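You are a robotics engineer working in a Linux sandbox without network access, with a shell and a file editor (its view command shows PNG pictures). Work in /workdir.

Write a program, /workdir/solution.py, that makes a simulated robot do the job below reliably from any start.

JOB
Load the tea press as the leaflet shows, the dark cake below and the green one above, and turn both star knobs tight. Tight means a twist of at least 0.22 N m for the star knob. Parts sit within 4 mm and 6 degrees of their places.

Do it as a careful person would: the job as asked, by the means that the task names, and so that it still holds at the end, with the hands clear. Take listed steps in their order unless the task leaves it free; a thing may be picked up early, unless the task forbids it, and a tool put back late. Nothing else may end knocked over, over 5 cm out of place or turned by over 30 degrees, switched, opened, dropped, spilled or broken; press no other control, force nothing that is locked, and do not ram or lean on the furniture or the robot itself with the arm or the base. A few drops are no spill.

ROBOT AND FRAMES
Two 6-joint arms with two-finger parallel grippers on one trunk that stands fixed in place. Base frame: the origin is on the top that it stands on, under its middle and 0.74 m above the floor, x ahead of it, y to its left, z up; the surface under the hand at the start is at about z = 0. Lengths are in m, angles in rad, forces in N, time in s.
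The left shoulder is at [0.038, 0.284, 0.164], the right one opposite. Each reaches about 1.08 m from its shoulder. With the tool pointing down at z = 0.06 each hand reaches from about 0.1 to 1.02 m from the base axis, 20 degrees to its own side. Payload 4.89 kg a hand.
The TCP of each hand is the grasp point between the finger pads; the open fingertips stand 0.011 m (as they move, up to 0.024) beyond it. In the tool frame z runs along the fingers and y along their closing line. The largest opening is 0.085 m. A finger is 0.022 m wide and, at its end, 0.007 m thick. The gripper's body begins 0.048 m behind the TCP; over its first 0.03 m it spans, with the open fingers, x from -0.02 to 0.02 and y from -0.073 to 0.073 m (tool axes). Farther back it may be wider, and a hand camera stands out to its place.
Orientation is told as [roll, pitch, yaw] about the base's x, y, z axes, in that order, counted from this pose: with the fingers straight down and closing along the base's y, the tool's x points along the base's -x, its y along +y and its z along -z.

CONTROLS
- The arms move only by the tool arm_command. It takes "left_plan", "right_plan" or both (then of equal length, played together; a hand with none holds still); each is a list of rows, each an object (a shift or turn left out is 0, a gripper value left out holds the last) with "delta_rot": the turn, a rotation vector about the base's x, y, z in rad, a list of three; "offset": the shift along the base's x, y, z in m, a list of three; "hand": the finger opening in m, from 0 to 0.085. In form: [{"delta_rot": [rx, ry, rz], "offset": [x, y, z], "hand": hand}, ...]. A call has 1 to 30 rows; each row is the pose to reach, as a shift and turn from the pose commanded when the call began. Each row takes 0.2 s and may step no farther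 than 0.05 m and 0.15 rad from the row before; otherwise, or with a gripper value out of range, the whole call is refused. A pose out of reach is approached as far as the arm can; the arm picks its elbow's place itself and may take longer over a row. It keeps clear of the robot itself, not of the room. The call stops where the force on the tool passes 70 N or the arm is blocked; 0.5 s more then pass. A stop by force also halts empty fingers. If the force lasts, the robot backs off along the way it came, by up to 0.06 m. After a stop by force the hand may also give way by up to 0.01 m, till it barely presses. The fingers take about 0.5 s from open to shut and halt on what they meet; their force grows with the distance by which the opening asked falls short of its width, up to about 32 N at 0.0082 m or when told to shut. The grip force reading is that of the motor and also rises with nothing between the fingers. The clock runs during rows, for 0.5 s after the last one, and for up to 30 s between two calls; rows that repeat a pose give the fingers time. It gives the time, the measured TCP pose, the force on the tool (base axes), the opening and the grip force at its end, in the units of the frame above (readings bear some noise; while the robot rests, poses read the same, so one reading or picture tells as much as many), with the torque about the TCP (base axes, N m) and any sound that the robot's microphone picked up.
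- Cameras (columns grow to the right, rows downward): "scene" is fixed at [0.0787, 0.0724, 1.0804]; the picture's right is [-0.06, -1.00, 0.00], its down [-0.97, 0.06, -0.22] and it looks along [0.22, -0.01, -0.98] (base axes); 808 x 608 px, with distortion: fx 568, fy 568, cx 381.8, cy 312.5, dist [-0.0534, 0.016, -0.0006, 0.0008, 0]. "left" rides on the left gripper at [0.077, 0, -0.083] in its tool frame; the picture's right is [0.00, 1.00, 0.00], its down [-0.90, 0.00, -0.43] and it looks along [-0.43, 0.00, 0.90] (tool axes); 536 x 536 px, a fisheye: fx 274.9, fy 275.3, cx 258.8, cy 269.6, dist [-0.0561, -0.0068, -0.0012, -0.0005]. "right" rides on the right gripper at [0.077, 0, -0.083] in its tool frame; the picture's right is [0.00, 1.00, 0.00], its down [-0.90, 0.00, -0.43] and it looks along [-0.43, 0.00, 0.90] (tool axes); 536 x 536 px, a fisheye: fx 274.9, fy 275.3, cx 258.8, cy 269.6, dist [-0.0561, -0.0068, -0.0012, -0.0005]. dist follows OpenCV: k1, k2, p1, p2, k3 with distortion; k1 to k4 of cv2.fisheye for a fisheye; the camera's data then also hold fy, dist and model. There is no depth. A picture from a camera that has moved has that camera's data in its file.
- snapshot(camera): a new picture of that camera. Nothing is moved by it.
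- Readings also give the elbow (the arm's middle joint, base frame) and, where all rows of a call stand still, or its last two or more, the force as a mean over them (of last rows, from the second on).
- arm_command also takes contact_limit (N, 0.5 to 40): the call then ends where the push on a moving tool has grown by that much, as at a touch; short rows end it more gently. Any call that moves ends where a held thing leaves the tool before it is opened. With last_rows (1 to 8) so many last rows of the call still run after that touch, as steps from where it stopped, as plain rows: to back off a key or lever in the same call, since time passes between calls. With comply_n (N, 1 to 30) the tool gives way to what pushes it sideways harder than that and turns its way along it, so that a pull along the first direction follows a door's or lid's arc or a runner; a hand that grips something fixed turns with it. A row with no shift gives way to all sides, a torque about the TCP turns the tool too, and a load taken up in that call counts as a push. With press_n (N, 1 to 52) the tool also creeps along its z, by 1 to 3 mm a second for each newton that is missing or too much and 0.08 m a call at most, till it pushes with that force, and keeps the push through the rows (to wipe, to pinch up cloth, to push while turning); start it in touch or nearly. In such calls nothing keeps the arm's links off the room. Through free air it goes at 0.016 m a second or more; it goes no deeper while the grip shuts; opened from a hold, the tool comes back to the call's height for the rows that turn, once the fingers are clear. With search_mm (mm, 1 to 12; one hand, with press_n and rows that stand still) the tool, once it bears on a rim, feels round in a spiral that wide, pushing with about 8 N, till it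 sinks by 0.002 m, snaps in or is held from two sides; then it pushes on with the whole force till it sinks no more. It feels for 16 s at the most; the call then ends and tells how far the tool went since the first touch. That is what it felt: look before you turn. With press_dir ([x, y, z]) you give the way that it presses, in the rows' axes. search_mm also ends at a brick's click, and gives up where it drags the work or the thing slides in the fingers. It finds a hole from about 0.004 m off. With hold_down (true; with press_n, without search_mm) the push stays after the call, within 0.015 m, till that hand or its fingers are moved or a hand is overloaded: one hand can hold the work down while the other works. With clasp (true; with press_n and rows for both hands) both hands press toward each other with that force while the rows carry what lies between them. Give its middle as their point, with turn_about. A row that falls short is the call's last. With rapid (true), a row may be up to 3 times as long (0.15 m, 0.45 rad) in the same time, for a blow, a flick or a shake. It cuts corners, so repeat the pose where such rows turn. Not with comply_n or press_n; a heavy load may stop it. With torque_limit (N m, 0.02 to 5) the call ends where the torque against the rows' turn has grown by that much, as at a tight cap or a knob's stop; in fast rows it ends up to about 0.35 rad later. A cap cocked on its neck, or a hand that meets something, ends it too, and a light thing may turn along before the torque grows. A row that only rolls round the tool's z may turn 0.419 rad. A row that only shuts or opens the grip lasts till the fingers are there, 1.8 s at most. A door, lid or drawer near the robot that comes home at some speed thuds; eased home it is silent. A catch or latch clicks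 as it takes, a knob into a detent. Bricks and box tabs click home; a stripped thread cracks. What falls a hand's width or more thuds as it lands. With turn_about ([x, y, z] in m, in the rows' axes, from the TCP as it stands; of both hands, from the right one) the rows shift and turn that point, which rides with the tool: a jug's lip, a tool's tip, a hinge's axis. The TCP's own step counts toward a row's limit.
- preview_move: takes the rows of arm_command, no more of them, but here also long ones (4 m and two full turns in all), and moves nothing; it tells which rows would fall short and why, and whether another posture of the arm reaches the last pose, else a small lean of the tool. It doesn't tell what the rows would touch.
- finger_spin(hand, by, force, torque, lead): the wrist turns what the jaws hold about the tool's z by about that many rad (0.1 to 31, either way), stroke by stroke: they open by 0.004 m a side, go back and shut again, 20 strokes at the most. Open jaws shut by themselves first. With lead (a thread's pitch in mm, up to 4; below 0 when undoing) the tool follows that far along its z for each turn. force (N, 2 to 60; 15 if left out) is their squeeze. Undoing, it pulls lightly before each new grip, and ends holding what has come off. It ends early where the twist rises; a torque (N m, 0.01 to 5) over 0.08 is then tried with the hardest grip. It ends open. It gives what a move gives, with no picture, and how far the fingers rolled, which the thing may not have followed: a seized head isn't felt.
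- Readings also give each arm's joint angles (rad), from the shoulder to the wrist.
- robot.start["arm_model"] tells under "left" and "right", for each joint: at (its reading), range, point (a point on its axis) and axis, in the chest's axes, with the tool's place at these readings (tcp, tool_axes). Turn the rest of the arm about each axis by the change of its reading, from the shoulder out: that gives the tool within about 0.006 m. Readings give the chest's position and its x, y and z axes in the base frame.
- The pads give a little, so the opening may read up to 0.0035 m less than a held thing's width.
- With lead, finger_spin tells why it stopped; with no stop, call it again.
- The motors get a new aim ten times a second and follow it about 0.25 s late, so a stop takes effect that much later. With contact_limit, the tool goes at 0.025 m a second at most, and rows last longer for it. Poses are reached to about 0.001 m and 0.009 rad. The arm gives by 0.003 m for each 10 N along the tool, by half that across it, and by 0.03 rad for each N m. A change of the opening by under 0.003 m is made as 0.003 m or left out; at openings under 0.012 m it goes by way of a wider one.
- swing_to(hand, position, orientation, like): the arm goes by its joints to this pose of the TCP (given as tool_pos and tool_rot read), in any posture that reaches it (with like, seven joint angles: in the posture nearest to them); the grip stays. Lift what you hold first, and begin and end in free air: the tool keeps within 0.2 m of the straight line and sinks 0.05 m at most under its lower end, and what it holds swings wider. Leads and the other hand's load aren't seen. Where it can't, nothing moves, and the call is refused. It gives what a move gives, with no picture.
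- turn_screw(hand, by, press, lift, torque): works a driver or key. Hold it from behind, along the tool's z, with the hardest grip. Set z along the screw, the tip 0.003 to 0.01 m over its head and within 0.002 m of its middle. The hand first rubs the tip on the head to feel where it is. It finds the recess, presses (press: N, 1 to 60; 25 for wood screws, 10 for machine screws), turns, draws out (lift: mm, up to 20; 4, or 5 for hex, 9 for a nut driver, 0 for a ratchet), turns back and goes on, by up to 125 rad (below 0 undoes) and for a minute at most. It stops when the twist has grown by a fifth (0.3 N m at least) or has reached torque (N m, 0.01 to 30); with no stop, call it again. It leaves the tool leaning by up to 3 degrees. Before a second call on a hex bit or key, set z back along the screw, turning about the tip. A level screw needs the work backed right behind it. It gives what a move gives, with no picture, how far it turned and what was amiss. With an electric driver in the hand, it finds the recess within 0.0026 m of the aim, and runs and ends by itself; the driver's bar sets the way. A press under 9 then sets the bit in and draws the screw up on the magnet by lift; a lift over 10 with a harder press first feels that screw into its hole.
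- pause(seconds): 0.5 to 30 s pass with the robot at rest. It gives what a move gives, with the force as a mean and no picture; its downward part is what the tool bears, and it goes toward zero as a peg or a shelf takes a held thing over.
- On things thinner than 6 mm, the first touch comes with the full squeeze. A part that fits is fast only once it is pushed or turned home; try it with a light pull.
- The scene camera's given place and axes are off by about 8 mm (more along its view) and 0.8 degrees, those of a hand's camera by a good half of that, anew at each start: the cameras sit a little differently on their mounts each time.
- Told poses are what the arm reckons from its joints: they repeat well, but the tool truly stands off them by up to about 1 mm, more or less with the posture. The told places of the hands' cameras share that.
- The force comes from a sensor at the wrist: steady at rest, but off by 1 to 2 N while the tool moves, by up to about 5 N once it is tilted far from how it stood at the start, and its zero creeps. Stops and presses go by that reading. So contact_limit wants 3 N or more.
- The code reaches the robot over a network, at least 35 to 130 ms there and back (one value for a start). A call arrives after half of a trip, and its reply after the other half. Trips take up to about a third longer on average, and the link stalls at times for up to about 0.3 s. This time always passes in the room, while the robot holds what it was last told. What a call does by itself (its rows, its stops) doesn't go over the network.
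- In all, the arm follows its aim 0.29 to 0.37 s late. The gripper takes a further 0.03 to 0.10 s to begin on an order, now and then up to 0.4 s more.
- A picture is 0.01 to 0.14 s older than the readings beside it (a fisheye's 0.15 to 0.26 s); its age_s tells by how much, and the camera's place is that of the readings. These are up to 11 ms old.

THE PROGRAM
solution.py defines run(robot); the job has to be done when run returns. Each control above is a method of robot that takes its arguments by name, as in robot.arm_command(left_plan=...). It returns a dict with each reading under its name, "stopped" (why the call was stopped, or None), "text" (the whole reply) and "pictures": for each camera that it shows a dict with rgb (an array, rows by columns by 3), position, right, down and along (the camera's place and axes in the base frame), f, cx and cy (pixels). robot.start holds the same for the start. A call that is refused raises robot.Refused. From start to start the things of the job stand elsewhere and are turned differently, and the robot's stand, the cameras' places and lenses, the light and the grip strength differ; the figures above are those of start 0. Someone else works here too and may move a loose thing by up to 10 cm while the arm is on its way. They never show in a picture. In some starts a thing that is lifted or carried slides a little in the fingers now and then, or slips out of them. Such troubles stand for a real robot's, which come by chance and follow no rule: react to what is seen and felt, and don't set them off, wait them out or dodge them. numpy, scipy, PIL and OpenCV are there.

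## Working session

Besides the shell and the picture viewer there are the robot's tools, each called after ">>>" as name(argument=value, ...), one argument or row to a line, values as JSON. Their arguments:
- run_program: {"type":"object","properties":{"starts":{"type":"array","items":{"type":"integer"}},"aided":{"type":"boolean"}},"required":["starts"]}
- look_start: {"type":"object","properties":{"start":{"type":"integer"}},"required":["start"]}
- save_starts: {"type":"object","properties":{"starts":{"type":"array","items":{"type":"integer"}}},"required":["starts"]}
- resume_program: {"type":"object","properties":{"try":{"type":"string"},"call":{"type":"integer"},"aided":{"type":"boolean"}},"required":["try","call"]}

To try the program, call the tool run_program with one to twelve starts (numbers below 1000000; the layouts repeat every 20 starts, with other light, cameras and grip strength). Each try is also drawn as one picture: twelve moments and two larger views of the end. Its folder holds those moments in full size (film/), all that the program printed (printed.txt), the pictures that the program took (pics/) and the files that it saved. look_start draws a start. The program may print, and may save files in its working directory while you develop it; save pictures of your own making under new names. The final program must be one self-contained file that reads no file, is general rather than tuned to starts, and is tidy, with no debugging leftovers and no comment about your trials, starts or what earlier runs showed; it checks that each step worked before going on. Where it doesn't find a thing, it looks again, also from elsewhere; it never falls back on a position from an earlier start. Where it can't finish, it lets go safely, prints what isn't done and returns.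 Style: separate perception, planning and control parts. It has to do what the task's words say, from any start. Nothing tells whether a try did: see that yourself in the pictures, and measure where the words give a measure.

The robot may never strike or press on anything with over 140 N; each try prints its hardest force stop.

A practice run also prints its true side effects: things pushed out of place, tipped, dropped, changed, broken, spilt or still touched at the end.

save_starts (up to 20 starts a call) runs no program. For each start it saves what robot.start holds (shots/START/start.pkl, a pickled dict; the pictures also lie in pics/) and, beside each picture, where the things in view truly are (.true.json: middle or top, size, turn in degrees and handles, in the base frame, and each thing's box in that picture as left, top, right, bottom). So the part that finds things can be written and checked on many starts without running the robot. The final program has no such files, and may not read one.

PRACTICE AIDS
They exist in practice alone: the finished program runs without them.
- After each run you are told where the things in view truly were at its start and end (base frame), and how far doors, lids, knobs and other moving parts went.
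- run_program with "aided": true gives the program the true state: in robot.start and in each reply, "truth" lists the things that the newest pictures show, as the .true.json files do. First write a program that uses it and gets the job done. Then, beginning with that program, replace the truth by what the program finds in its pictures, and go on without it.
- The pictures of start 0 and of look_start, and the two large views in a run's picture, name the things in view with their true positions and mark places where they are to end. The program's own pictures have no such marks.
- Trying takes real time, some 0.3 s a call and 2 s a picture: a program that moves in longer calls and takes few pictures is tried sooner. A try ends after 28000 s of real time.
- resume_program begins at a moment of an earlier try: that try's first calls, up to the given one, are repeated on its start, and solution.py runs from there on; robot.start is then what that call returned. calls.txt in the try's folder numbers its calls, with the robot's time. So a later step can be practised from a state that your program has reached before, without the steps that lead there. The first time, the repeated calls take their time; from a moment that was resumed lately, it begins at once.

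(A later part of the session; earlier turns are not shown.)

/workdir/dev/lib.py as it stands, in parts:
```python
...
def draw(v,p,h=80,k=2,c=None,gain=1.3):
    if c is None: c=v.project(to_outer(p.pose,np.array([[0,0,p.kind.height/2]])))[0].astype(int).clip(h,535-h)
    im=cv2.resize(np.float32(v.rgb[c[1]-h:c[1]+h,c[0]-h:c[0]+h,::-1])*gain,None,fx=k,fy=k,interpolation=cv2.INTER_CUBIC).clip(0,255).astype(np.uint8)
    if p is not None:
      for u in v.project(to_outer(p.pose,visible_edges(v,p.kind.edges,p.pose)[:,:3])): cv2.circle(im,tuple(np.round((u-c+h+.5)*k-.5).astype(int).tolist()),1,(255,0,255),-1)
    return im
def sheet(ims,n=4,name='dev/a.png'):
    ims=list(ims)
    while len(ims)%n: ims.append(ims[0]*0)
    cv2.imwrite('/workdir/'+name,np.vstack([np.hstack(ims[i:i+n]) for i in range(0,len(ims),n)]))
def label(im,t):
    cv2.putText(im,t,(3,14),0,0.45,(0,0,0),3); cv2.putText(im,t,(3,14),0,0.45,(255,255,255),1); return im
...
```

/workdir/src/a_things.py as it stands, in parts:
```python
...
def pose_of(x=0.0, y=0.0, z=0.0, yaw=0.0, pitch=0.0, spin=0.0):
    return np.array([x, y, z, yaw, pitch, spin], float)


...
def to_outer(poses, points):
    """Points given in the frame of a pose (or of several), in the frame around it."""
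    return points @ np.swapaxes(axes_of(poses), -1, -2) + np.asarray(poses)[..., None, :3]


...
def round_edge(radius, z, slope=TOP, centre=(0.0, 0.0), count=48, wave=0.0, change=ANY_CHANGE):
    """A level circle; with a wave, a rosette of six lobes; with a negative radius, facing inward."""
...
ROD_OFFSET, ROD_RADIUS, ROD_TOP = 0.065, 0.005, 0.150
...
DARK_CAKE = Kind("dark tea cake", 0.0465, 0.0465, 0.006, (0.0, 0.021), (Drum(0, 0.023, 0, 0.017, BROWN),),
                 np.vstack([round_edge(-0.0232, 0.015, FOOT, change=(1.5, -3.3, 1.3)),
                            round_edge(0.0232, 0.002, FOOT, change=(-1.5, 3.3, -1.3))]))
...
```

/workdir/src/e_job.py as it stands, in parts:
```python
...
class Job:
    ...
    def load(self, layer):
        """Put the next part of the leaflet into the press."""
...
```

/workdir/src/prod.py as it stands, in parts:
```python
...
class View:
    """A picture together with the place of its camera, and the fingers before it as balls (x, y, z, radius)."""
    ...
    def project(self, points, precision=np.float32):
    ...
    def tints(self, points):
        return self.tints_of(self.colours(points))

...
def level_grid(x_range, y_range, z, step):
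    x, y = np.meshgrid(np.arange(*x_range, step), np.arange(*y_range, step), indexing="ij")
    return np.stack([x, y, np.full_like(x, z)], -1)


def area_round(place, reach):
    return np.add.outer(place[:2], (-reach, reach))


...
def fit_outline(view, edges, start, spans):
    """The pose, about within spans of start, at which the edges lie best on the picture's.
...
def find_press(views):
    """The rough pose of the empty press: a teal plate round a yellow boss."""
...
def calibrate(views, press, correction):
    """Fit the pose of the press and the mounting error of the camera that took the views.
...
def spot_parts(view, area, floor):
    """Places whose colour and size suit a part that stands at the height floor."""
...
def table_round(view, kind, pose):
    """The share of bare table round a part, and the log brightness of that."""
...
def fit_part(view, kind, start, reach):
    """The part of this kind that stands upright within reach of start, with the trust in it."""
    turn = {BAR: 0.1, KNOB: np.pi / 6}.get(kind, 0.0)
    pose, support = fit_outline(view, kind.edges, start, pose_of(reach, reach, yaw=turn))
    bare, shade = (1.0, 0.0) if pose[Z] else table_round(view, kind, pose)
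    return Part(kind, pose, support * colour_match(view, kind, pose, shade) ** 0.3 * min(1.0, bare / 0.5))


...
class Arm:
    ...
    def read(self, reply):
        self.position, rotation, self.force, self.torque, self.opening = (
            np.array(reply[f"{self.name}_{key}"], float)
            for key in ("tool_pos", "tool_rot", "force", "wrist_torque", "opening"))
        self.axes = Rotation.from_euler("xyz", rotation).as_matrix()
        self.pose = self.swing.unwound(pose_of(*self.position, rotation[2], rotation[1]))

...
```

```bash
cd /workdir && ls runs/033_start1000/pics | wc -l; python3 - <<'EOF'
import glob,json
fs=sorted(glob.glob('/workdir/runs/033_start1000/pics/*_*.json'),key=lambda f:int(f.split('/')[-1].split('_')[0]))
for i,f in enumerate(fs[:75]):
    p=json.load(open(f)); print(i,f.split('/')[-1],[round(x,3) for x in p['position']])
EOF
```

```text
1826
0 000_left.json [0.406, 0.288, 0.457]
1 000_scene.json [-0.084, 0.08, 1.037]
2 000_right.json [0.378, -0.139, 0.481]
3 007_left.json [0.344, 0.3, 0.413]
4 010_left.json [0.324, 0.03, 0.413]
5 014_left.json [0.201, 0.198, 0.412]
6 017_left.json [0.27, 0.057, 0.373]
7 021_left.json [0.27, -0.004, 0.274]
8 024_left.json [0.27, 0.117, 0.273]
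9 028_left.json [0.303, 0.132, 0.273]
10 032_left.json [0.304, -0.019, 0.273]
11 035_left.json [0.263, -0.003, 0.158]
12 039_left.json [0.263, 0.106, 0.158]
13 042_left.json [0.371, 0.106, 0.158]
14 052_right.json [0.343, -0.3, 0.412]
15 056_right.json [0.323, -0.03, 0.412]
16 059_right.json [0.2, -0.197, 0.413]
17 063_right.json [0.27, 0.05, 0.372]
18 066_right.json [0.27, -0.01, 0.272]
19 069_right.json [0.27, 0.11, 0.273]
20 073_right.json [0.304, 0.126, 0.273]
21 077_right.json [0.303, -0.025, 0.272]
22 080_right.json [0.371, -0.004, 0.158]
23 084_right.json [0.262, -0.005, 0.158]
24 087_right.json [0.261, 0.104, 0.158]
25 091_right.json [0.358, 0.058, 0.198]
26 098_right.json [0.355, 0.06, 0.112]
27 102_right.json [0.259, 0.104, 0.156]
28 111_right.json [0.261, 0.104, 0.297]
29 115_right.json [0.25, 0.265, 0.195]
30 118_right.json [0.229, 0.381, 0.297]
31 122_right.json [0.254, 0.264, 0.296]
32 125_right.json [0.364, 0.314, 0.297]
33 129_right.json [0.2, -0.078, 0.322]
34 132_right.json [0.17, 0.122, 0.322]
35 136_right.json [0.283, -0.121, 0.322]
36 139_right.json [0.343, -0.361, 0.322]
37 142_right.json [0.503, -0.451, 0.412]
38 146_right.json [0.503, -0.101, 0.412]
39 155_left.json [0.201, 0.077, 0.323]
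40 158_left.json [0.171, -0.123, 0.323]
41 161_left.json [0.284, 0.12, 0.324]
42 171_right.json [0.262, 0.262, 0.195]
43 174_right.json [0.363, 0.316, 0.297]
44 178_right.json [0.254, 0.265, 0.296]
45 181_right.json [0.228, 0.383, 0.297]
46 185_right.json [0.2, -0.078, 0.322]
47 188_right.json [0.17, 0.122, 0.322]
48 191_right.json [0.283, -0.121, 0.322]
49 194_right.json [0.343, -0.36, 0.322]
50 198_right.json [0.503, -0.451, 0.412]
51 201_right.json [0.502, -0.1, 0.412]
52 209_left.json [0.201, 0.077, 0.324]
53 213_left.json [0.172, -0.124, 0.323]
54 216_left.json [0.284, 0.121, 0.323]
55 219_left.json [0.344, 0.36, 0.324]
56 229_right.json [0.261, 0.259, 0.196]
57 232_right.json [0.362, 0.314, 0.296]
58 235_right.json [0.253, 0.262, 0.297]
59 238_right.json [0.228, 0.381, 0.296]
60 242_right.json [0.2, -0.078, 0.322]
61 245_right.json [0.17, 0.122, 0.322]
62 248_right.json [0.282, -0.121, 0.322]
63 251_right.json [0.342, -0.361, 0.322]
64 254_right.json [0.502, -0.451, 0.412]
65 257_right.json [0.503, -0.101, 0.412]
66 265_left.json [0.201, 0.077, 0.323]
67 269_left.json [0.172, -0.123, 0.324]
68 272_left.json [0.285, 0.121, 0.323]
69 275_left.json [0.344, 0.361, 0.323]
70 278_left.json [0.505, 0.451, 0.413]
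71 287_right.json [0.263, 0.259, 0.196]
72 290_right.json [0.363, 0.314, 0.297]
73 293_right.json [0.254, 0.263, 0.297]
74 297_right.json [0.229, 0.381, 0.297]
```

```bash
cd /workdir && cat > dev/t26.py <<'EOF'
exec(open('/workdir/dev/lib.py').read())
np.set_printoptions(precision=3)
run='/workdir/runs/033_start1000'
def V(name,corr=np.zeros(6),table=None):
    p=json.load(open(f'{run}/pics/{name}.json')); p['rgb']=cv2.imread(f'{run}/pics/{name}.png')[...,::-1]
    return View(p,corr,table)
cal={}
for side,ns,sw in (('left',(17,21,24,28,32,35,39,42),(7,10,14)),('right',(63,66,69,73,77,80,84,87),(52,56,59))):
    S=[V(f'{n:03d}_{side}') for n in sw]
    if side=='left': press=find_press(S)
    vs=[V(f'{n:03d}_{side}') for n in ns]
    press,corr,err=calibrate(vs[:5],press,np.zeros(6)); press,corr,err=calibrate(vs,press,corr)
    table=np.median([v.table for v in S],0); print(side,press,corr,err,table,[v.table for v in S])
    cal[side]=corr,table
pickle.dump(cal,open('/tmp/cal1000.pkl','wb'))
ims=[]
for name in '007_left 014_left 161_left 219_left 115_right 118_right 122_right 125_right 171_right 174_right 229_right 287_right'.split():
    v=V(name,*cal[name.split('_')[1]])
    pose=pose_of(0.286,0.331)
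    part=fit_part(v,DARK_CAKE,pose,0.012)
    fp,support=fit_outline(v,DARK_CAKE.edges,pose,pose_of(0.012,0.012))
    pts=level_grid((-.015,.015),(-.015,.015),0.017,0.002).reshape(-1,3)
    tint=np.median(v.tints(to_outer(pose,pts)[None])[0],0)
    ring=np.median(v.tints(to_outer(pose,round_edge(0.045,0)[:,:3])[None])[0],0)
    sp=[p[:2] for k,p in spot_parts(v,area_round(pose,0.1),0) if k is DARK_CAKE]
    print(name,part.pose[:2],'trust %.2f support %.2f'%(part.trust,support),'tint',tint,'round',ring,table_round(v,DARK_CAKE,pose),sp)
    ims.append(label(draw(v,None,c=v.project(pose[:3]).astype(int).clip(80,455)),name))
sheet(ims,4)
EOF
python3 dev/t26.py
```

```text
left [0.316 0.051 0.    1.569 0.    0.   ] [-0.003  0.001  0.001 -0.001  0.005  0.   ] 0.20604535359762233 [112.406  94.367  77.189] [array([112.406,  94.367,  77.189], dtype=float32), array([111.234,  93.898,  77.   ], dtype=float32), array([121.044, 101.574,  82.42 ], dtype=float32)]
right [0.316 0.05  0.    1.571 0.    0.   ] [ 0.004  0.004 -0.011  0.002  0.001 -0.   ] 0.20862336633442358 [107.562 104.232  86.122] [array([109.852, 104.232,  86.122], dtype=float32), array([107.562, 106.246,  88.193], dtype=float32), array([89.691, 88.234, 71.431], dtype=float32)]
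007_left [0.288 0.333] trust 0.88 support 0.96 tint [-0.059 -0.113  0.1  ] round [ 0.06  -0.115  0.025] (np.float64(0.9791666666666666), np.float32(0.048548654)) [array([0.292, 0.329])]
014_left [0.289 0.333] trust 0.77 support 0.83 tint [-0.056 -0.069  0.1  ] round [-0.006 -0.054  0.006] (np.float64(1.0), np.float32(-0.008650763)) [array([0.287, 0.33 ]), array([0.285, 0.304])]
161_left [0.288 0.335] trust 0.80 support 0.92 tint [-0.132 -0.122  0.099] round [-0.107 -0.12   0.025] (np.float64(0.9791666666666666), np.float32(-0.113465965)) [array([0.288, 0.331]), array([0.274, 0.309])]
219_left [0.287 0.332] trust 0.89 support 0.96 tint [-0.075 -0.1    0.098] round [ 0.038 -0.102  0.019] (np.float64(1.0), np.float32(0.026513223)) [array([0.291, 0.331])]
115_right [0.287 0.332] trust 0.05 support 0.90 tint [-0.7   -0.256  0.11 ] round [-0.493 -0.229  0.032] (np.float64(0.0625), np.float32(-0.5231913)) [array([0.289, 0.324])]
118_right [0.287 0.331] trust 0.00 support 0.90 tint [-0.496 -0.227  0.119] round [-0.313 -0.229  0.039] (np.float64(0.0), 0.0) [array([0.293, 0.33 ])]
122_right [0.287 0.331] trust 0.00 support 0.67 tint [-0.651 -0.253  0.118] round [-0.509 -0.219  0.038] (np.float64(0.0), 0.0) [array([0.288, 0.324])]
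125_right [0.287 0.331] trust 0.02 support 0.92 tint [-0.465 -0.275  0.119] round [-0.336 -0.232  0.042] (np.float64(0.0), 0.0) []
171_right [0.287 0.332] trust 0.08 support 0.79 tint [-0.648 -0.266  0.115] round [-0.452 -0.232  0.031] (np.float64(0.08333333333333333), np.float32(-0.46866092)) [array([0.288, 0.324])]
174_right [0.287 0.331] trust 0.00 support 0.98 tint [-0.447 -0.28   0.12 ] round [-0.318 -0.232  0.044] (np.float64(0.0), 0.0) []
229_right [0.287 0.331] trust 0.06 support 0.79 tint [-0.733 -0.255  0.113] round [-0.538 -0.232  0.038] (np.float64(0.041666666666666664), np.float32(-0.5931294)) [array([0.288, 0.324])]
287_right [0.287 0.332] trust 0.04 support 0.77 tint [-0.635 -0.26   0.11 ] round [-0.413 -0.236  0.035] (np.float64(0.041666666666666664), np.float32(-0.48066992)) [array([0.288, 0.324])]
```

View /workdir/dev/a.png

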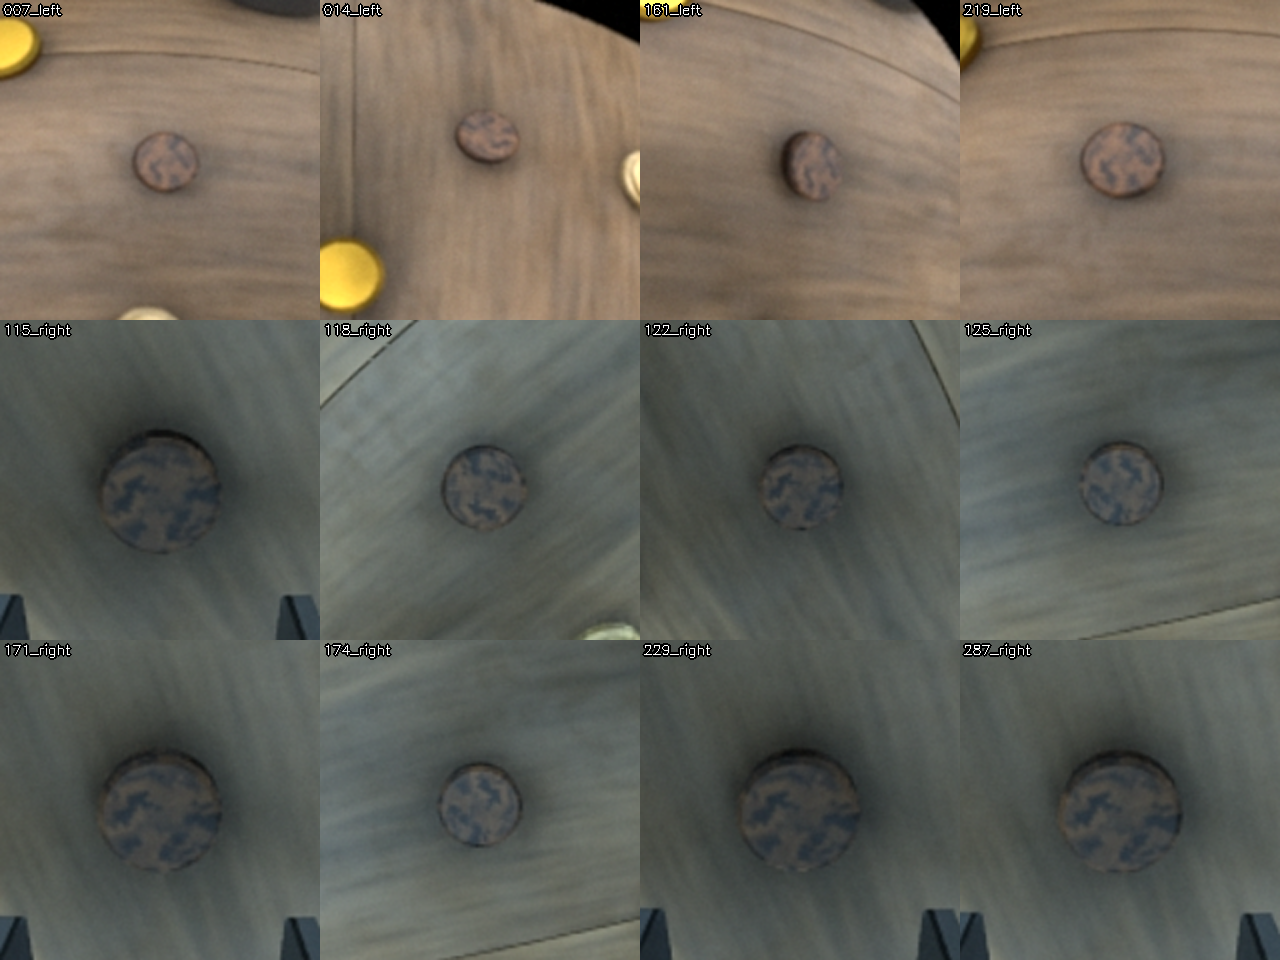

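```bash
cd /workdir && cat > solution.py <<'EOF'
import numpy as np
def show(tag,o):
    print(tag,o['clock'],o['left_tool_pos'],o['left_tool_rot'],'F',o['left_force'],'T',o['left_wrist_torque'],'open',o['left_opening'],o.get('stopped'))
    print('   ',[(t['centre'],t['tilt'],t['yaw']) for t in o.get('truth') or [] if t['name']=='star knob'])
def run(robot):
    print(robot.start['text'][:900])
    show('roll',robot.start)
    show('snap',robot.snapshot(camera='left'))
    show('pull',robot.arm_command(left_plan=[{"offset":[0,0,0.003]}]*3))
    show('back',robot.arm_command(left_plan=[{"offset":[0,0,-0.003]}]))
    show('open',robot.arm_command(left_plan=[{"hand":0.052}]))
    show('snap',robot.snapshot(camera='left'))
    show('up',robot.arm_command(left_plan=[{"offset":[0,0,0.02]},{"offset":[0,0,0.04]}]))
    show('snap',robot.snapshot(camera='left'))
EOF
```

```text
(no output)
```

>>> resume_program(
  try="033_start6105",
  call=320,
  aided=true,
)

```text
start 6105: the program crashed; ended at 483 s after 1 calls; force stops 0; side effects: press knob is still touched; picture: runs/034_start6105/film.png
truly, at the start (base frame, m): mould ring middle [0.199, 0.231, 0.015], turned 38.0 degrees; dark tea cake middle [0.397, 0.399, 0.009], turned -82.0 degrees; plunger middle [0.069, 0.166, 0.012], turned 94.0 degrees; mould ring middle [0.362, -0.127, 0.015], turned 74.0 degrees; green tea cake middle [0.422, -0.03, 0.009], turned 85.0 degrees; plunger middle [0.156, -0.053, 0.012], turned -4.0 degrees; pressure cap middle [0.27, 0.439, 0.011], turned 28.0 degrees; yoke bar middle [0.415, 0.253, 0.009], turned 131.0 degrees; star knob middle [0.171, 0.039, 0.012], turned 29.0 degrees; star knob middle [0.443, -0.301, 0.012], turned -157.0 degrees;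 leaflet middle [0.602, 0.053, 0.133], turned -90.0 degrees
truly, at the end (base frame, m): mould ring middle [0.315, 0.1, 0.031], turned 68.0 degrees; plunger middle [0.315, 0.1, 0.094], turned 69.0 degrees; mould ring middle [0.316, 0.1, 0.072], turned 73.0 degrees; plunger middle [0.315, 0.1, 0.053], turned 39.0 degrees; pressure cap middle [0.316, 0.101, 0.111], turned 39.0 degrees; yoke bar middle [0.316, 0.1, 0.131], turned 90.0 degrees; star knob middle [0.313, 0.034, 0.163], turned -90.0 degrees; star knob middle [0.443, -0.301, 0.012], turned -157.0 degrees; leaflet middle [0.602, 0.053, 0.133], turned -90.0 degrees
clock: 483.0
left_tool_pos: [0.3154, 0.0351, 0.1804]
left_tool_rot: [-0.003, -0.002, -2.897]
left_force: [0.8, 1.3, 3.4]
left_wrist_torque: [0.02, -0.07, 0.03]
left_opening: 0.0396
left_grip_force: 22.6
left_joint angles: [0.691, -0.028, 0.0, 2.035, 2.004, 1.573, -2.206]
left_elbow: [0.0462, 0.422, 0.5889]
right_tool_pos: [-0.3345, -0.7552, 0.3996]
right_tool_rot: [0.0, 0.004, -2.7]
right_force: [0.4, 0.2, 0.1]
right_wrist_torque: [-0.01, 0.04, -0.04]
right_opening: 0.0744
right_grip_force: 0.1
right_joint angles: [-2.7, 0.03, 0.0, 1.405, 1.433, 1.571, 0.0]
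right_elbow: [0.0519, -0.4321, 0.589]
left joints allow a turn about the tool's z of: [0.698, -5.236]
chest position: [0.0002, 0.0001, 0.1639]
chest axes: [[1.0, 0.0, 0.0], [0.0, 1.0, 0.0], [0.0, 0.0, 1.0]]
roll 483.0 [0.3154, 0.0351, 0.1804] [-0.003, -0.002, -2.897] F [0.8, 1.3, 3.4] T [0.02, -0.07, 0.03] open 0.0396 None
    [([0.313, 0.034, 0.163], 10, -90.0), ([0.443, -0.301, 0.012], 0, -157.0)]
Traceback (most recent call last):
  File "solution.py", line 8, in run
    show('snap',robot.snapshot(camera='left'))
    ~~~~^^^^^^^^^^^^^^^^^^^^^^^^^^^^^^^^^^^^^^
  File "solution.py", line 3, in show
    print(tag,o['clock'],o['left_tool_pos'],o['left_tool_rot'],'F',o['left_force'],'T',o['left_wrist_torque'],'open',o['left_opening'],o.get('stopped'))
              ~^^^^^^^^^
KeyError: 'clock'
```

```bash
cd /workdir && sed -i "s/def show(tag,o):/def show(tag,o):\n    if 'clock' not in o: return print('   ',[(t['centre'],t['tilt'],t['yaw']) for t in o.get('truth') or [] if t['name']=='star knob'])/; /robot.start\['text'\]/d" solution.py && cat solution.py | head -5
```

```text
import numpy as np
def show(tag,o):
    if 'clock' not in o: return print('   ',[(t['centre'],t['tilt'],t['yaw']) for t in o.get('truth') or [] if t['name']=='star knob'])
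    print(tag,o['clock'],o['left_tool_pos'],o['left_tool_rot'],'F',o['left_force'],'T',o['left_wrist_torque'],'open',o['left_opening'],o.get('stopped'))
    print('   ',[(t['centre'],t['tilt'],t['yaw']) for t in o.get('truth') or [] if t['name']=='star knob'])
```

>>> resume_program(
  try="033_start6105",
  call=320,
  aided=true,
)

```text
start 6105: the program ran to its end; ended at 488 s after 7 calls; force stops 0; side effects: none; picture: runs/035_start6105/film.png
truly, at the start (base frame, m): mould ring middle [0.199, 0.231, 0.015], turned 38.0 degrees; dark tea cake middle [0.397, 0.399, 0.009], turned -82.0 degrees; plunger middle [0.069, 0.166, 0.012], turned 94.0 degrees; mould ring middle [0.362, -0.127, 0.015], turned 74.0 degrees; green tea cake middle [0.422, -0.03, 0.009], turned 85.0 degrees; plunger middle [0.156, -0.053, 0.012], turned -4.0 degrees; pressure cap middle [0.27, 0.439, 0.011], turned 28.0 degrees; yoke bar middle [0.415, 0.253, 0.009], turned 131.0 degrees; star knob middle [0.171, 0.039, 0.012], turned 29.0 degrees; star knob middle [0.443, -0.301, 0.012], turned -157.0 degrees; leaflet middle [0.602, 0.053, 0.133], turned -90.0 degrees
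truly, at the end (base frame, m): mould ring middle [0.315, 0.1, 0.031], turned 68.0 degrees; plunger middle [0.315, 0.1, 0.094], turned 69.0 degrees; mould ring middle [0.316, 0.1, 0.072], turned 73.0 degrees; plunger middle [0.315, 0.1, 0.053], turned 39.0 degrees; pressure cap middle [0.316, 0.101, 0.111], turned 39.0 degrees; yoke bar middle [0.315, 0.1, 0.131], turned 91.0 degrees; star knob middle [0.241, 0.027, 0.02], turned -107.0 degrees; star knob middle [0.443, -0.301, 0.012], turned -157.0 degrees; leaflet middle [0.602, 0.053, 0.133], turned -90.0 degrees
roll 483.0 [0.3154, 0.0351, 0.1804] [-0.003, -0.002, -2.897] F [0.8, 1.3, 3.4] T [0.02, -0.07, 0.03] open 0.0396 None
    [([0.313, 0.034, 0.163], 10, -90.0), ([0.443, -0.301, 0.012], 0, -157.0)]
    [([0.313, 0.034, 0.163], 10, -90.0), ([0.443, -0.301, 0.012], 0, -157.0)]
pull 484.4 [0.3151, 0.0348, 0.1816] [-0.004, -0.004, -2.894] F [0.1, 0.3, -0.6] T [-0.04, 0.01, 0.0] open 0.0396 None
    [([0.313, 0.034, 0.164], 11, -90.0), ([0.443, -0.301, 0.012], 0, -157.0)]
back 485.3 [0.3153, 0.0348, 0.1805] [-0.003, -0.004, -2.892] F [-0.2, 1.2, 2.6] T [-0.1, 0.02, 0.01] open 0.0396 None
    [([0.313, 0.034, 0.163], 11, -90.0), ([0.443, -0.301, 0.012], 0, -157.0)]
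open 486.4 [0.3151, 0.0349, 0.1788] [-0.003, -0.004, -2.892] F [0.0, 0.0, 0.2] T [0.01, 0.01, 0.02] open 0.0525 None
    [([0.244, 0.023, 0.025], 108, -87.0), ([0.443, -0.301, 0.012], 0, -157.0)]
    [([0.249, 0.026, 0.024], 145, -106.0), ([0.443, -0.301, 0.012], 0, -157.0)]
up 487.6 [0.3151, 0.035, 0.2186] [-0.003, -0.004, -2.892] F [-0.6, 0.1, -0.3] T [0.0, -0.07, 0.0] open 0.0525 None
    [([0.241, 0.027, 0.02], 153, -107.0), ([0.443, -0.301, 0.012], 0, -157.0)]
    [([0.241, 0.027, 0.02], 153, -107.0), ([0.443, -0.301, 0.012], 0, -157.0)]
```

```bash
cd /workdir && grep -h -A4 "knob touch" runs/024_*/log.txt runs/023_*/log.txt | grep -v stroke | cut -c1-170 | head -90; cat > solution.py <<'EOF'
import numpy as np
def show(tag,o):
    if 'clock' not in o: return print('   ',[(t['centre'],t['tilt'],t['yaw']) for t in o.get('truth') or [] if t['name']=='star knob'])
    print(tag,o['clock'],o['left_tool_pos'],o['left_tool_rot'],'F',o['left_force'],'T',o['left_wrist_torque'],'open',o['left_opening'],o.get('stopped'))
    print('   ',[(t['centre'],t['tilt'],t['yaw']) for t in o.get('truth') or [] if t['name']=='star knob'][:1])
def run(robot):
    show('at',robot.start)
    show('rest',robot.arm_command(left_plan=[{}]*2))
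    for k in range(5): show('down',robot.arm_command(left_plan=[{"offset":[0,0,-0.002]}]))
EOF
```

```text
[269 492] knob touch 0.1489 [-1.2 -5.1  0.9] | true-believed [-0.7  0.   0.1] tilt 0
[270 497] first 0.1476 [ 2.  -5.8  3.2] | true-believed [-0.8 -0.  -0.6] tilt 0
[271 498] pull 0.0 [ 3.3 -6.6 -4. ] | true-believed [-0.9 -0.  -0.6] tilt 0
[273 501] == star knob
[275 506] reach right [ 0.2582 -0.1214  0.0291  0.38    0.    ]
--
[288 530] knob touch 0.1494 [-0.4 -3.1 -0.8] | true-believed [-0.2 -0.1 -0.4] tilt 0
[289 534] first 0.1483 [ 0.5 -4.2  2.4] | true-believed [-0.6  0.  -1.3] tilt 0
[290 535] pull 0.0 [ 2.2 -4.6 -2.9] | true-believed [-0.6  0.1 -1.3] tilt 0
--
[330 659] knob touch 0.149 [ 0.4 -0.9  1.2] | true-believed [ 0.1 -0.1  0. ] tilt 0
[331 663] first 0.1477 [ 0.7 -2.9  2.1] | true-believed [-0.6 -0.6 -0.7] tilt 0
[332 665] pull 0.0001 [ 1.9 -4.4 -4.8] | true-believed [-0.6 -0.6 -0.8] tilt 0
[334 668] == star knob
[336 673] reach left [ 0.4747  0.0234  0.0291 -0.9004  0.    ]
--
[347 695] knob touch 0.1491 [ 0.6 -0.7 -0.3] | true-believed [ 0.2 -0.4 -0.1] tilt 0
[348 699] first 0.1477 [ 0.3 -4.7  2.5] | true-believed [-0.3 -0.5 -0.7] tilt 0
[349 701] pull 0.0 [ 1.9 -5.2 -2.3] | true-believed [-0.3 -0.5 -0.7] tilt 0
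--
[263 544] knob touch 0.1486 [ 0.7 -0.5  0. ] | true-believed [-0.2  0.   0.4] tilt 0
[264 548] first 0.1469 [2.6 0.  2.2] | true-believed [-0.2 -0.1  0.1] tilt 0
[265 550] pull 0.0 [ 3.5 -1.  -2.6] | true-believed [-0.2 -0.1  0.1] tilt 0
[267 552] == star knob
[273 579] reach right [ 0.3332 -0.3655  0.0291  0.4536  0.    ]
--
[286 603] knob touch 0.1476 [ 1.1  1.9 -4.2] | true-believed [ 0.1 -0.1  1.4] tilt 0
[287 608] first 0.1465 [-3.6 -1.7  3.2] | true-believed [-0.   0.   0.5] tilt 0
[288 609] pull 0.0 [-3.2 -0.2 -1.8] | true-believed [-0.   0.   0.5] tilt 0
--
[340 608] knob touch 0.1487 [0.1 0.1 1.4] | true-believed [-0.8 -0.2  0.3] tilt 0
[341 612] first 0.1474 [-2.2 -5.2  3. ] | true-believed [-0.8  0.1 -0.4] tilt 0
[342 614] pull 0.0 [-0.7 -6.3 -4.5] | true-believed [-0.8  0.  -0.4] tilt 0
[344 618] == star knob
[346 623] reach left [ 0.4443 -0.2992  0.0291 -0.9263  0.    ]
--
[361 650] knob touch 0.1486 [ 0.   0.9 -1.3] | true-believed [-1.  -0.2  0.4] tilt 0
[362 654] first 0.1473 [-5.7 -6.   3.7] | true-believed [-0.9  0.2 -0.3] tilt 0
[363 656] pull 0.0 [-3.5 -7.5 -4. ] | true-believed [-0.9  0.1 -0.3] tilt 0
--
[259 432] knob touch 0.1505 [ 0.2 -0.2 -0.7] | true-believed [-0.9  0.4 -0.5] tilt 0
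[260 437] first 0.1475 [ 2.6 -7.2  2.2] | true-believed [-0.6  0.2 -0.5] tilt 0
[261 438] pull 0.0 [ 4.  -6.5 -2.6] | true-believed [-0.5  0.2 -0.5] tilt 0
[263 442] == star knob
[265 446] reach right [ 0.3232 -0.2799  0.0291 -0.1482  0.    ]
--
[279 472] knob touch 0.1494 [-0.6 -3.3 -1.4] | true-believed [-0.1  0.6  0.6] tilt 0
[280 476] first 0.1469 [-0.2 -4.5  2.8] | true-believed [0.3 0.  0.1] tilt 0
[281 477] pull 0.0 [ 0.9 -3.2 -4.2] | true-believed [0.3 0.1 0.1] tilt 0
--
[250 493] knob touch 0.1489 [-1.3 -1.4 -3.8] | true-believed [-0.4  0.1  0.1] tilt 0
[251 497] first 0.1476 [-4.2 -2.7  2.5] | true-believed [-0.4  0.2 -0.6] tilt 0
[252 499] pull 0.0001 [-3.2 -1.7 -2.5] | true-believed [-0.4  0.2 -0.7] tilt 0
[254 502] == star knob
[256 507] reach right [ 0.499  -0.2031  0.0291  0.3991  0.    ]
--
[271 535] knob touch 0.1486 [0.5 0.2 0.6] | true-believed [-0.9  0.2  0.4] tilt 0
[272 540] first 0.1476 [-2.2 -1.9  4.1] | true-believed [-0.8  0.2 -0.6] tilt 0
[273 542] pull 0.0 [-0.1 -0.6 -3.2] | true-believed [-0.8  0.2 -0.6] tilt 0
--
[279 491] knob touch 0.1491 [-1.1 -1.7 -0.9] | true-believed [-1.1  0.1 -0.1] tilt 0
[280 496] first 0.1478 [-3.5 -6.9  3.6] | true-believed [-0.8  0.2 -0.8] tilt 0
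[281 498] pull 0.0 [ -1.5 -10.4  -3.7] | true-believed [-0.8  0.2 -0.8] tilt 0
[283 500] == star knob
[285 504] reach left [ 0.3955 -0.2546  0.0291 -2.7854  0.    ]
--
[300 532] knob touch 0.1497 [-1.4 -0.6 -0.6] | true-believed [-1.2  0.3 -0.7] tilt 0
[301 536] first 0.1475 [-2.8 -6.1  4.3] | true-believed [-0.9  0.4 -0.5] tilt 0
[302 538] pull 0.0 [-1.6 -7.7 -3.1] | true-believed [-0.9  0.4 -0.5] tilt 0
--
[280 519] knob touch 0.1487 [-2.7 -1.   1.8] | true-believed [-0.8 -0.5  0.3] tilt 0
[281 524] first 0.1475 [-1.8 -5.8  4.9] | true-believed [-1.4 -0.1 -0.5] tilt 0
[282 525] pull 0.0 [-1.9 -0.6 -3.9] | true-believed [-1.4 -0.  -0.5] tilt 0
[284 529] == star knob
[291 562] reach left [ 0.1957 -0.2096  0.0291 -1.0582  0.    ]
--
[306 588] knob touch 0.1486 [ 0.3 -0.6  0.6] | true-believed [-0.2  0.2  0.4] tilt 0
[307 593] first 0.1474 [-0.4  0.3  3.6] | true-believed [-0.   0.1 -0.4] tilt 0
[308 594] pull 0.0 [ 0.8 -0.4 -5.9] | true-believed [-0.   0.1 -0.4] tilt 0
--
[293 529] knob touch 0.1487 [ 1.6  1.8 -4.7] | true-believed [-0.4 -0.1  0.3] tilt 0
[294 534] first 0.1477 [-1.6  3.4  3.3] | true-believed [-0.4 -0.3 -0.7] tilt 0
[295 536] pull 0.0 [-0.7  2.  -4. ] | true-believed [-0.4 -0.3 -0.7] tilt 0
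[297 539] == star knob
[301 554] preview right hand would fall short: row 23 (row 23: the arm would meet the robot's body; short by 0.008 m and 0.0 rad; another posture of the arm reaches the l
--
[351 632] knob touch 0.1484 [-0.3  0.3  0.7] | true-believed [-0.5  0.1  0.6] tilt 0
[352 636] first 0.1472 [3.6 0.5 1.6] | true-believed [-0.6  0.  -0.2] tilt 0
[353 638] pull 0.0 [ 5.1  2.2 -5.6] | true-believed [-0.6  0.1 -0.2] tilt 0
--
```

>>> resume_program(
  try="033_start6105",
  call=318,
  aided=true,
)

```text
start 6105: the program ran to its end; ended at 483 s after 6 calls; force stops 0; side effects: press knob is still touched; picture: runs/036_start6105/film.png
truly, at the start (base frame, m): mould ring middle [0.199, 0.231, 0.015], turned 38.0 degrees; dark tea cake middle [0.397, 0.399, 0.009], turned -82.0 degrees; plunger middle [0.069, 0.166, 0.012], turned 94.0 degrees; mould ring middle [0.362, -0.127, 0.015], turned 74.0 degrees; green tea cake middle [0.422, -0.03, 0.009], turned 85.0 degrees; plunger middle [0.156, -0.053, 0.012], turned -4.0 degrees; pressure cap middle [0.27, 0.439, 0.011], turned 28.0 degrees; yoke bar middle [0.415, 0.253, 0.009], turned 131.0 degrees; star knob middle [0.171, 0.039, 0.012], turned 29.0 degrees; star knob middle [0.443, -0.301, 0.012], turned -157.0 degrees; leaflet middle [0.602, 0.053, 0.133], turned -90.0 degrees
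truly, at the end (base frame, m): mould ring middle [0.315, 0.1, 0.031], turned 68.0 degrees; dark tea cake middle [0.316, 0.099, 0.032], turned -57.0 degrees; plunger middle [0.315, 0.1, 0.094], turned 69.0 degrees; mould ring middle [0.316, 0.1, 0.072], turned 73.0 degrees; green tea cake middle [0.315, 0.1, 0.073], turned 79.0 degrees; plunger middle [0.315, 0.1, 0.053], turned 39.0 degrees; pressure cap middle [0.316, 0.101, 0.111], turned 39.0 degrees; yoke bar middle [0.316, 0.1, 0.131], turned 90.0 degrees; star knob middle [0.315, 0.035, 0.161], turned -164.0 degrees; star knob middle [0.443, -0.301, 0.012], turned -157.0 degrees; leaflet middle [0.602, 0.053, 0.133], turned -90.0 degrees
at 477.7 [0.3156, 0.0347, 0.1858] [0.006, 0.002, 2.11] F [0.1, 0.2, -0.4] T [-0.03, 0.01, 0.0] open 0.0396 None
    [([0.316, 0.034, 0.168], 0, -163.0)]
rest 478.7 [0.3156, 0.0347, 0.1858] [0.006, 0.002, 2.11] F [-0.2, 0.2, -0.5] T [-0.03, -0.04, 0.0] open 0.0396 None
    [([0.316, 0.034, 0.168], 0, -163.0)]
down 479.6 [0.3156, 0.0346, 0.1846] [0.006, 0.002, 2.11] F [0.0, 0.5, 0.0] T [-0.08, -0.02, 0.02] open 0.0396 None
    [([0.316, 0.034, 0.166], 0, -163.0)]
down 480.5 [0.3156, 0.0345, 0.1824] [0.006, 0.002, 2.11] F [0.0, 0.5, 0.1] T [-0.1, 0.02, 0.01] open 0.0396 None
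    [([0.316, 0.034, 0.164], 0, -163.0)]
down 481.4 [0.315, 0.0351, 0.1803] [0.0, -0.002, 2.11] F [0.1, 0.9, 0.5] T [-0.06, 0.04, 0.0] open 0.0396 None
    [([0.315, 0.035, 0.162], 2, -164.0)]
down 482.3 [0.3147, 0.0355, 0.1787] [-0.003, -0.007, 2.11] F [-3.8, 3.6, 1.6] T [0.0, 0.11, 0.0] open 0.0396 None
    [([0.315, 0.035, 0.161], 0, -164.0)]
down 483.1 [0.3147, 0.0355, 0.1787] [-0.003, -0.005, 2.11] F [-5.0, 4.4, 6.6] T [0.03, 0.11, -0.01] open 0.0396 None
    [([0.315, 0.035, 0.161], 0, -164.0)]
```

```bash
cd /workdir && cat > solution.py <<'EOF'
import numpy as np
def show(tag,o):
    if 'clock' not in o: return print('   ',[(t['centre'],t['tilt'],t['yaw']) for t in o.get('truth') or [] if t['name']=='star knob'])
    print(tag,o['clock'],o['left_tool_pos'],o['left_tool_rot'],'F',o['left_force'],'T',o['left_wrist_torque'],'open',o['left_opening'],o.get('stopped'))
    print('   ',[(t['centre'],t['tilt'],t['yaw']) for t in o.get('truth') or [] if t['name']=='star knob'][:1])
def run(robot):
    show('at',robot.start)
    show('rest',robot.arm_command(left_plan=[{}]*2))
    show('press',robot.arm_command(left_plan=[{}]*3,press_n=4.0))
    for k in range(4): show('roll',robot.arm_command(left_plan=[{"delta_rot":[0,0,-0.3*j]} for j in (1,2,3,4)],press_n=4.0,torque_limit=0.3))
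EOF
```

```text
(no output)
```

>>> resume_program(
  try="033_start6105",
  call=319,
  aided=true,
)

```text
start 6105: the program ran to its end; ended at 487 s after 6 calls; force stops 0; side effects: press knob is still touched; picture: runs/037_start6105/film.png
truly, at the start (base frame, m): mould ring middle [0.199, 0.231, 0.015], turned 38.0 degrees; dark tea cake middle [0.397, 0.399, 0.009], turned -82.0 degrees; plunger middle [0.069, 0.166, 0.012], turned 94.0 degrees; mould ring middle [0.362, -0.127, 0.015], turned 74.0 degrees; green tea cake middle [0.422, -0.03, 0.009], turned 85.0 degrees; plunger middle [0.156, -0.053, 0.012], turned -4.0 degrees; pressure cap middle [0.27, 0.439, 0.011], turned 28.0 degrees; yoke bar middle [0.415, 0.253, 0.009], turned 131.0 degrees; star knob middle [0.171, 0.039, 0.012], turned 29.0 degrees; star knob middle [0.443, -0.301, 0.012], turned -157.0 degrees; leaflet middle [0.602, 0.053, 0.133], turned -90.0 degrees
truly, at the end (base frame, m): mould ring middle [0.315, 0.1, 0.031], turned 68.0 degrees; plunger middle [0.315, 0.1, 0.094], turned 69.0 degrees; mould ring middle [0.316, 0.1, 0.072], turned 73.0 degrees; plunger middle [0.315, 0.1, 0.053], turned 39.0 degrees; pressure cap middle [0.316, 0.101, 0.111], turned 39.0 degrees; yoke bar middle [0.316, 0.1, 0.131], turned 90.0 degrees; star knob middle [0.315, 0.035, 0.159], turned -79.0 degrees; star knob middle [0.443, -0.301, 0.012], turned -157.0 degrees; leaflet middle [0.602, 0.053, 0.133], turned -90.0 degrees
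at 479.0 [0.3148, 0.0356, 0.1785] [0.004, 0.0, 2.11] F [-0.2, 0.7, 1.0] T [-0.06, 0.03, 0.03] open 0.0396 stopped in row 3 (left hand): the force on the tool changed by as much as was asked; the commanded pose now lies on the row's line, as far along as the tool got
    [([0.315, 0.035, 0.161], 0, -164.0)]
rest 480.1 [0.3148, 0.0356, 0.1785] [0.004, -0.002, 2.11] F [-0.6, 4.1, 1.1] T [-0.04, 0.02, 0.02] open 0.0396 None
    [([0.315, 0.035, 0.161], 0, -164.0)]
press 481.4 [0.3148, 0.0356, 0.1785] [0.004, -0.002, 2.11] F [-1.5, 4.8, 3.6] T [-0.03, 0.01, 0.0] open 0.0396 None
    [([0.315, 0.035, 0.161], 0, -164.0)]
roll 482.9 [0.3153, 0.0355, 0.1782] [0.003, -0.002, 0.908] F [-0.9, 3.8, 3.0] T [0.04, 0.02, 0.05] open 0.0396 None
    [([0.315, 0.035, 0.16], 0, 127.0)]
roll 484.3 [0.3153, 0.0349, 0.1781] [0.002, -0.002, -0.295] F [-0.2, 0.3, 2.6] T [0.06, 0.07, 0.05] open 0.0396 None
    [([0.315, 0.035, 0.16], 0, 58.0)]
roll 485.8 [0.315, 0.0346, 0.1779] [0.002, -0.002, -1.49] F [-1.0, 0.9, 2.8] T [0.03, -0.02, 0.06] open 0.0396 None
    [([0.315, 0.035, 0.16], 0, -10.0)]
roll 487.3 [0.3145, 0.0348, 0.1776] [0.002, -0.002, -2.69] F [-3.8, 0.8, 3.8] T [-0.04, 0.05, 0.04] open 0.0396 None
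    [([0.315, 0.035, 0.159], 0, -79.0)]
```

```bash
cd /workdir && cat > solution.py <<'EOF'
import numpy as np
def show(tag,o):
    print(tag,o['clock'],o['left_tool_pos'],o['left_tool_rot'],'F',o['left_force'],'T',o['left_wrist_torque'],'open',o['left_opening'],o.get('stopped'))
    print('   ',[(t['centre'],t['tilt'],t['yaw']) for t in o.get('truth') or [] if t['name']=='star knob'][:1])
def run(robot):
    rows=[{"delta_rot":[0,0,-5*j/17],"offset":[0,0,0]} for j in range(1,18)]
    o=robot.arm_command(left_plan=rows,press_n=4.0,torque_limit=0.3,turn_about=[0.0,0.0,0.0])
    show('roll',o); print(o['text'][-500:])
EOF
```

```text
(no output)
```

>>> resume_program(
  try="033_start6105",
  call=319,
  aided=true,
)

```text
start 6105: the program ran to its end; ended at 483 s after 1 calls; force stops 0; side effects: press knob is still touched; picture: runs/038_start6105/film.png
truly, at the start (base frame, m): mould ring middle [0.199, 0.231, 0.015], turned 38.0 degrees; dark tea cake middle [0.397, 0.399, 0.009], turned -82.0 degrees; plunger middle [0.069, 0.166, 0.012], turned 94.0 degrees; mould ring middle [0.362, -0.127, 0.015], turned 74.0 degrees; green tea cake middle [0.422, -0.03, 0.009], turned 85.0 degrees; plunger middle [0.156, -0.053, 0.012], turned -4.0 degrees; pressure cap middle [0.27, 0.439, 0.011], turned 28.0 degrees; yoke bar middle [0.415, 0.253, 0.009], turned 131.0 degrees; star knob middle [0.171, 0.039, 0.012], turned 29.0 degrees; star knob middle [0.443, -0.301, 0.012], turned -157.0 degrees; leaflet middle [0.602, 0.053, 0.133], turned -90.0 degrees
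truly, at the end (base frame, m): mould ring middle [0.315, 0.1, 0.031], turned 68.0 degrees; plunger middle [0.315, 0.1, 0.094], turned 69.0 degrees; mould ring middle [0.316, 0.1, 0.072], turned 73.0 degrees; plunger middle [0.315, 0.1, 0.053], turned 39.0 degrees; pressure cap middle [0.316, 0.101, 0.111], turned 39.0 degrees; yoke bar middle [0.316, 0.1, 0.131], turned 90.0 degrees; star knob middle [0.315, 0.035, 0.159], turned -91.0 degrees; star knob middle [0.443, -0.301, 0.012], turned -157.0 degrees; leaflet middle [0.602, 0.053, 0.133], turned -90.0 degrees
roll 483.1 [0.3147, 0.0351, 0.1774] [0.004, -0.002, -2.897] F [-4.4, 0.7, 2.9] T [-0.01, -0.04, 0.05] open 0.0396 None
    [([0.315, 0.035, 0.159], 0, -91.0)]
elbow: [0.0461, 0.4221, 0.589]
right_tool_pos: [-0.3345, -0.7552, 0.3996]
right_tool_rot: [0.0, 0.004, -2.7]
right_force: [0.5, 0.4, 0.2]
right_wrist_torque: [-0.04, 0.06, -0.04]
right_opening: 0.0744
right_grip_force: 0.1
right_joint angles: [-2.7, 0.03, 0.0, 1.405, 1.433, 1.571, 0.0]
right_elbow: [0.0519, -0.4321, 0.589]
left joints allow a turn about the tool's z of: [0.698, -5.236]
chest position: [0.0002, 0.0001, 0.1639]
chest axes: [[1.0, 0.0, 0.0001], [0.0, 1.0, 0.0], [-0.0001, 0.0, 1.0]]
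```

```bash
cd /workdir && cat runs/0{1,2,3}*/log.txt 2>/dev/null | grep -c "knob touch"; cat runs/0{1,2,3}*/log.txt | grep -c "did not take"; grep -H "did not take" runs/0{1,2,3}*/log.txt | cut -c1-150;  grep -h " pull " runs/0{2,3}*/log.txt | awk '{print $4}' | sort | uniq -c; grep -h " first " runs/0{2,3}*/log.txt | awk '{printf "%.4f\n", $4}' | sort | uniq -c; cat > dev/t27.py <<'EOF'
exec(open('/workdir/dev/lib.py').read())
np.set_printoptions(precision=4)
run='/workdir/runs/033_start6105'
def V(name,corr=np.zeros(6),table=None):
    p=json.load(open(f'{run}/pics/{name}.json')); p['rgb']=cv2.imread(f'{run}/pics/{name}.png')[...,::-1]
    return View(p,corr,table)
fs=sorted(glob.glob(f'{run}/pics/*_left.png'),key=lambda f:int(f.split('/')[-1].split('_')[0]))
names=[f.split('/')[-1][:-4] for f in fs]; print(names[:13])
S=[V(n) for n in names[1:4]]; press=find_press(S)
vs=[V(n) for n in names[4:12]]
press,corr,err=calibrate(vs[:5],press,np.zeros(6)); press,corr,err=calibrate(vs,press,corr)
print(press,corr,err,[to_outer(press,np.array([[s*ROD_OFFSET,0,0]]))[0] for s in (-1,1)])
EOF
python3 dev/t27.py
```

```text
100
0
     80 0.0
      9 0.0001
     19 0.0000
      1 0.1454
      1 0.1465
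      1 0.1466
      2 0.1469
      2 0.1471
      7 0.1472
      5 0.1473
      4 0.1474
      8 0.1475
     13 0.1476
      8 0.1477
      7 0.1478
      3 0.1479
      4 0.1480
      1 0.1481
      1 0.1483
      1 0.1484
      1 0.1486
['000_left', '007_left', '011_left', '014_left', '018_left', '021_left', '024_left', '028_left', '032_left', '035_left', '039_left', '042_left', '120_left']
[0.3156 0.0997 0.     1.5679 0.     0.    ] [ 0.0011 -0.004   0.0033 -0.0012  0.0036  0.0023] 0.202686599481595 [array([0.3155, 0.0347, 0.    ]), array([0.3158, 0.1647, 0.    ])]
```

```bash
cd /workdir && cat > solution.py <<'EOF'
import numpy as np
def show(tag,o):
    print(tag,o['clock'],o['left_tool_pos'],o['left_tool_rot'],'F',o['left_force'],'T',o['left_wrist_torque'],'open',o['left_opening'],(o.get('stopped') or '')[:30],[(t['centre'],t['tilt'],t['yaw']) for t in o.get('truth') or [] if t['name']=='star knob'][:1])
def run(robot):
    rows=[{"delta_rot":[0,0,-5*j/17],"offset":[0,0,0]} for j in range(1,18)]
    o=robot.arm_command(left_plan=rows,press_n=4.0,torque_limit=0.3,turn_about=[-0.0001,0.0,0.0])
    show('roll',o)
    show('pull',robot.arm_command(left_plan=[{"offset":[0,0,0.002*k]} for k in (1,2,3,4)],contact_limit=8.0))
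    show('rest',robot.arm_command(left_plan=[{}]*2))
    show('pull',robot.arm_command(left_plan=[{"offset":[0,0,0.002]}]))
    show('pull',robot.arm_command(left_plan=[{"offset":[0,0,0.002]}]))
EOF
```

```text
(no output)
```

>>> resume_program(
  try="033_start6105",
  call=319,
  aided=true,
)

```text
start 6105: the program ran to its end; ended at 487 s after 5 calls; force stops 0; side effects: press knob is still touched; picture: runs/039_start6105/film.png
truly, at the start (base frame, m): mould ring middle [0.199, 0.231, 0.015], turned 38.0 degrees; dark tea cake middle [0.397, 0.399, 0.009], turned -82.0 degrees; plunger middle [0.069, 0.166, 0.012], turned 94.0 degrees; mould ring middle [0.362, -0.127, 0.015], turned 74.0 degrees; green tea cake middle [0.422, -0.03, 0.009], turned 85.0 degrees; plunger middle [0.156, -0.053, 0.012], turned -4.0 degrees; pressure cap middle [0.27, 0.439, 0.011], turned 28.0 degrees; yoke bar middle [0.415, 0.253, 0.009], turned 131.0 degrees; star knob middle [0.171, 0.039, 0.012], turned 29.0 degrees; star knob middle [0.443, -0.301, 0.012], turned -157.0 degrees; leaflet middle [0.602, 0.053, 0.133], turned -90.0 degrees
truly, at the end (base frame, m): mould ring middle [0.315, 0.1, 0.031], turned 68.0 degrees; plunger middle [0.315, 0.1, 0.094], turned 69.0 degrees; mould ring middle [0.316, 0.1, 0.072], turned 73.0 degrees; plunger middle [0.315, 0.1, 0.053], turned 39.0 degrees; pressure cap middle [0.316, 0.101, 0.111], turned 39.0 degrees; yoke bar middle [0.316, 0.1, 0.131], turned 90.0 degrees; star knob middle [0.315, 0.035, 0.159], turned -91.0 degrees; star knob middle [0.443, -0.301, 0.012], turned -157.0 degrees; leaflet middle [0.602, 0.053, 0.133], turned -90.0 degrees
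roll 483.1 [0.3147, 0.035, 0.1774] [0.002, -0.002, -2.894] F [-4.7, 0.9, 3.5] T [0.0, -0.05, 0.05] open 0.0396  [([0.315, 0.035, 0.159], 0, -91.0)]
pull 484.5 [0.3147, 0.0351, 0.1774] [0.004, 0.0, -2.895] F [-0.6, 0.3, -0.6] T [-0.01, -0.01, 0.02] open 0.0396 stopped in row 4 (left hand):  [([0.315, 0.035, 0.159], 0, -91.0)]
rest 485.6 [0.3147, 0.0351, 0.1774] [0.004, -0.002, -2.895] F [-4.0, -0.3, 0.6] T [-0.04, -0.06, 0.02] open 0.0396  [([0.315, 0.035, 0.159], 0, -91.0)]
pull 486.5 [0.3147, 0.0351, 0.1774] [0.004, -0.002, -2.897] F [-2.9, -1.7, -4.6] T [-0.01, -0.05, -0.01] open 0.0396  [([0.315, 0.035, 0.159], 0, -91.0)]
pull 487.3 [0.3147, 0.0351, 0.1774] [0.005, -0.002, -2.897] F [-2.2, -2.4, -10.1] T [-0.1, -0.14, -0.01] open 0.0396  [([0.315, 0.035, 0.159], 0, -91.0)]
```

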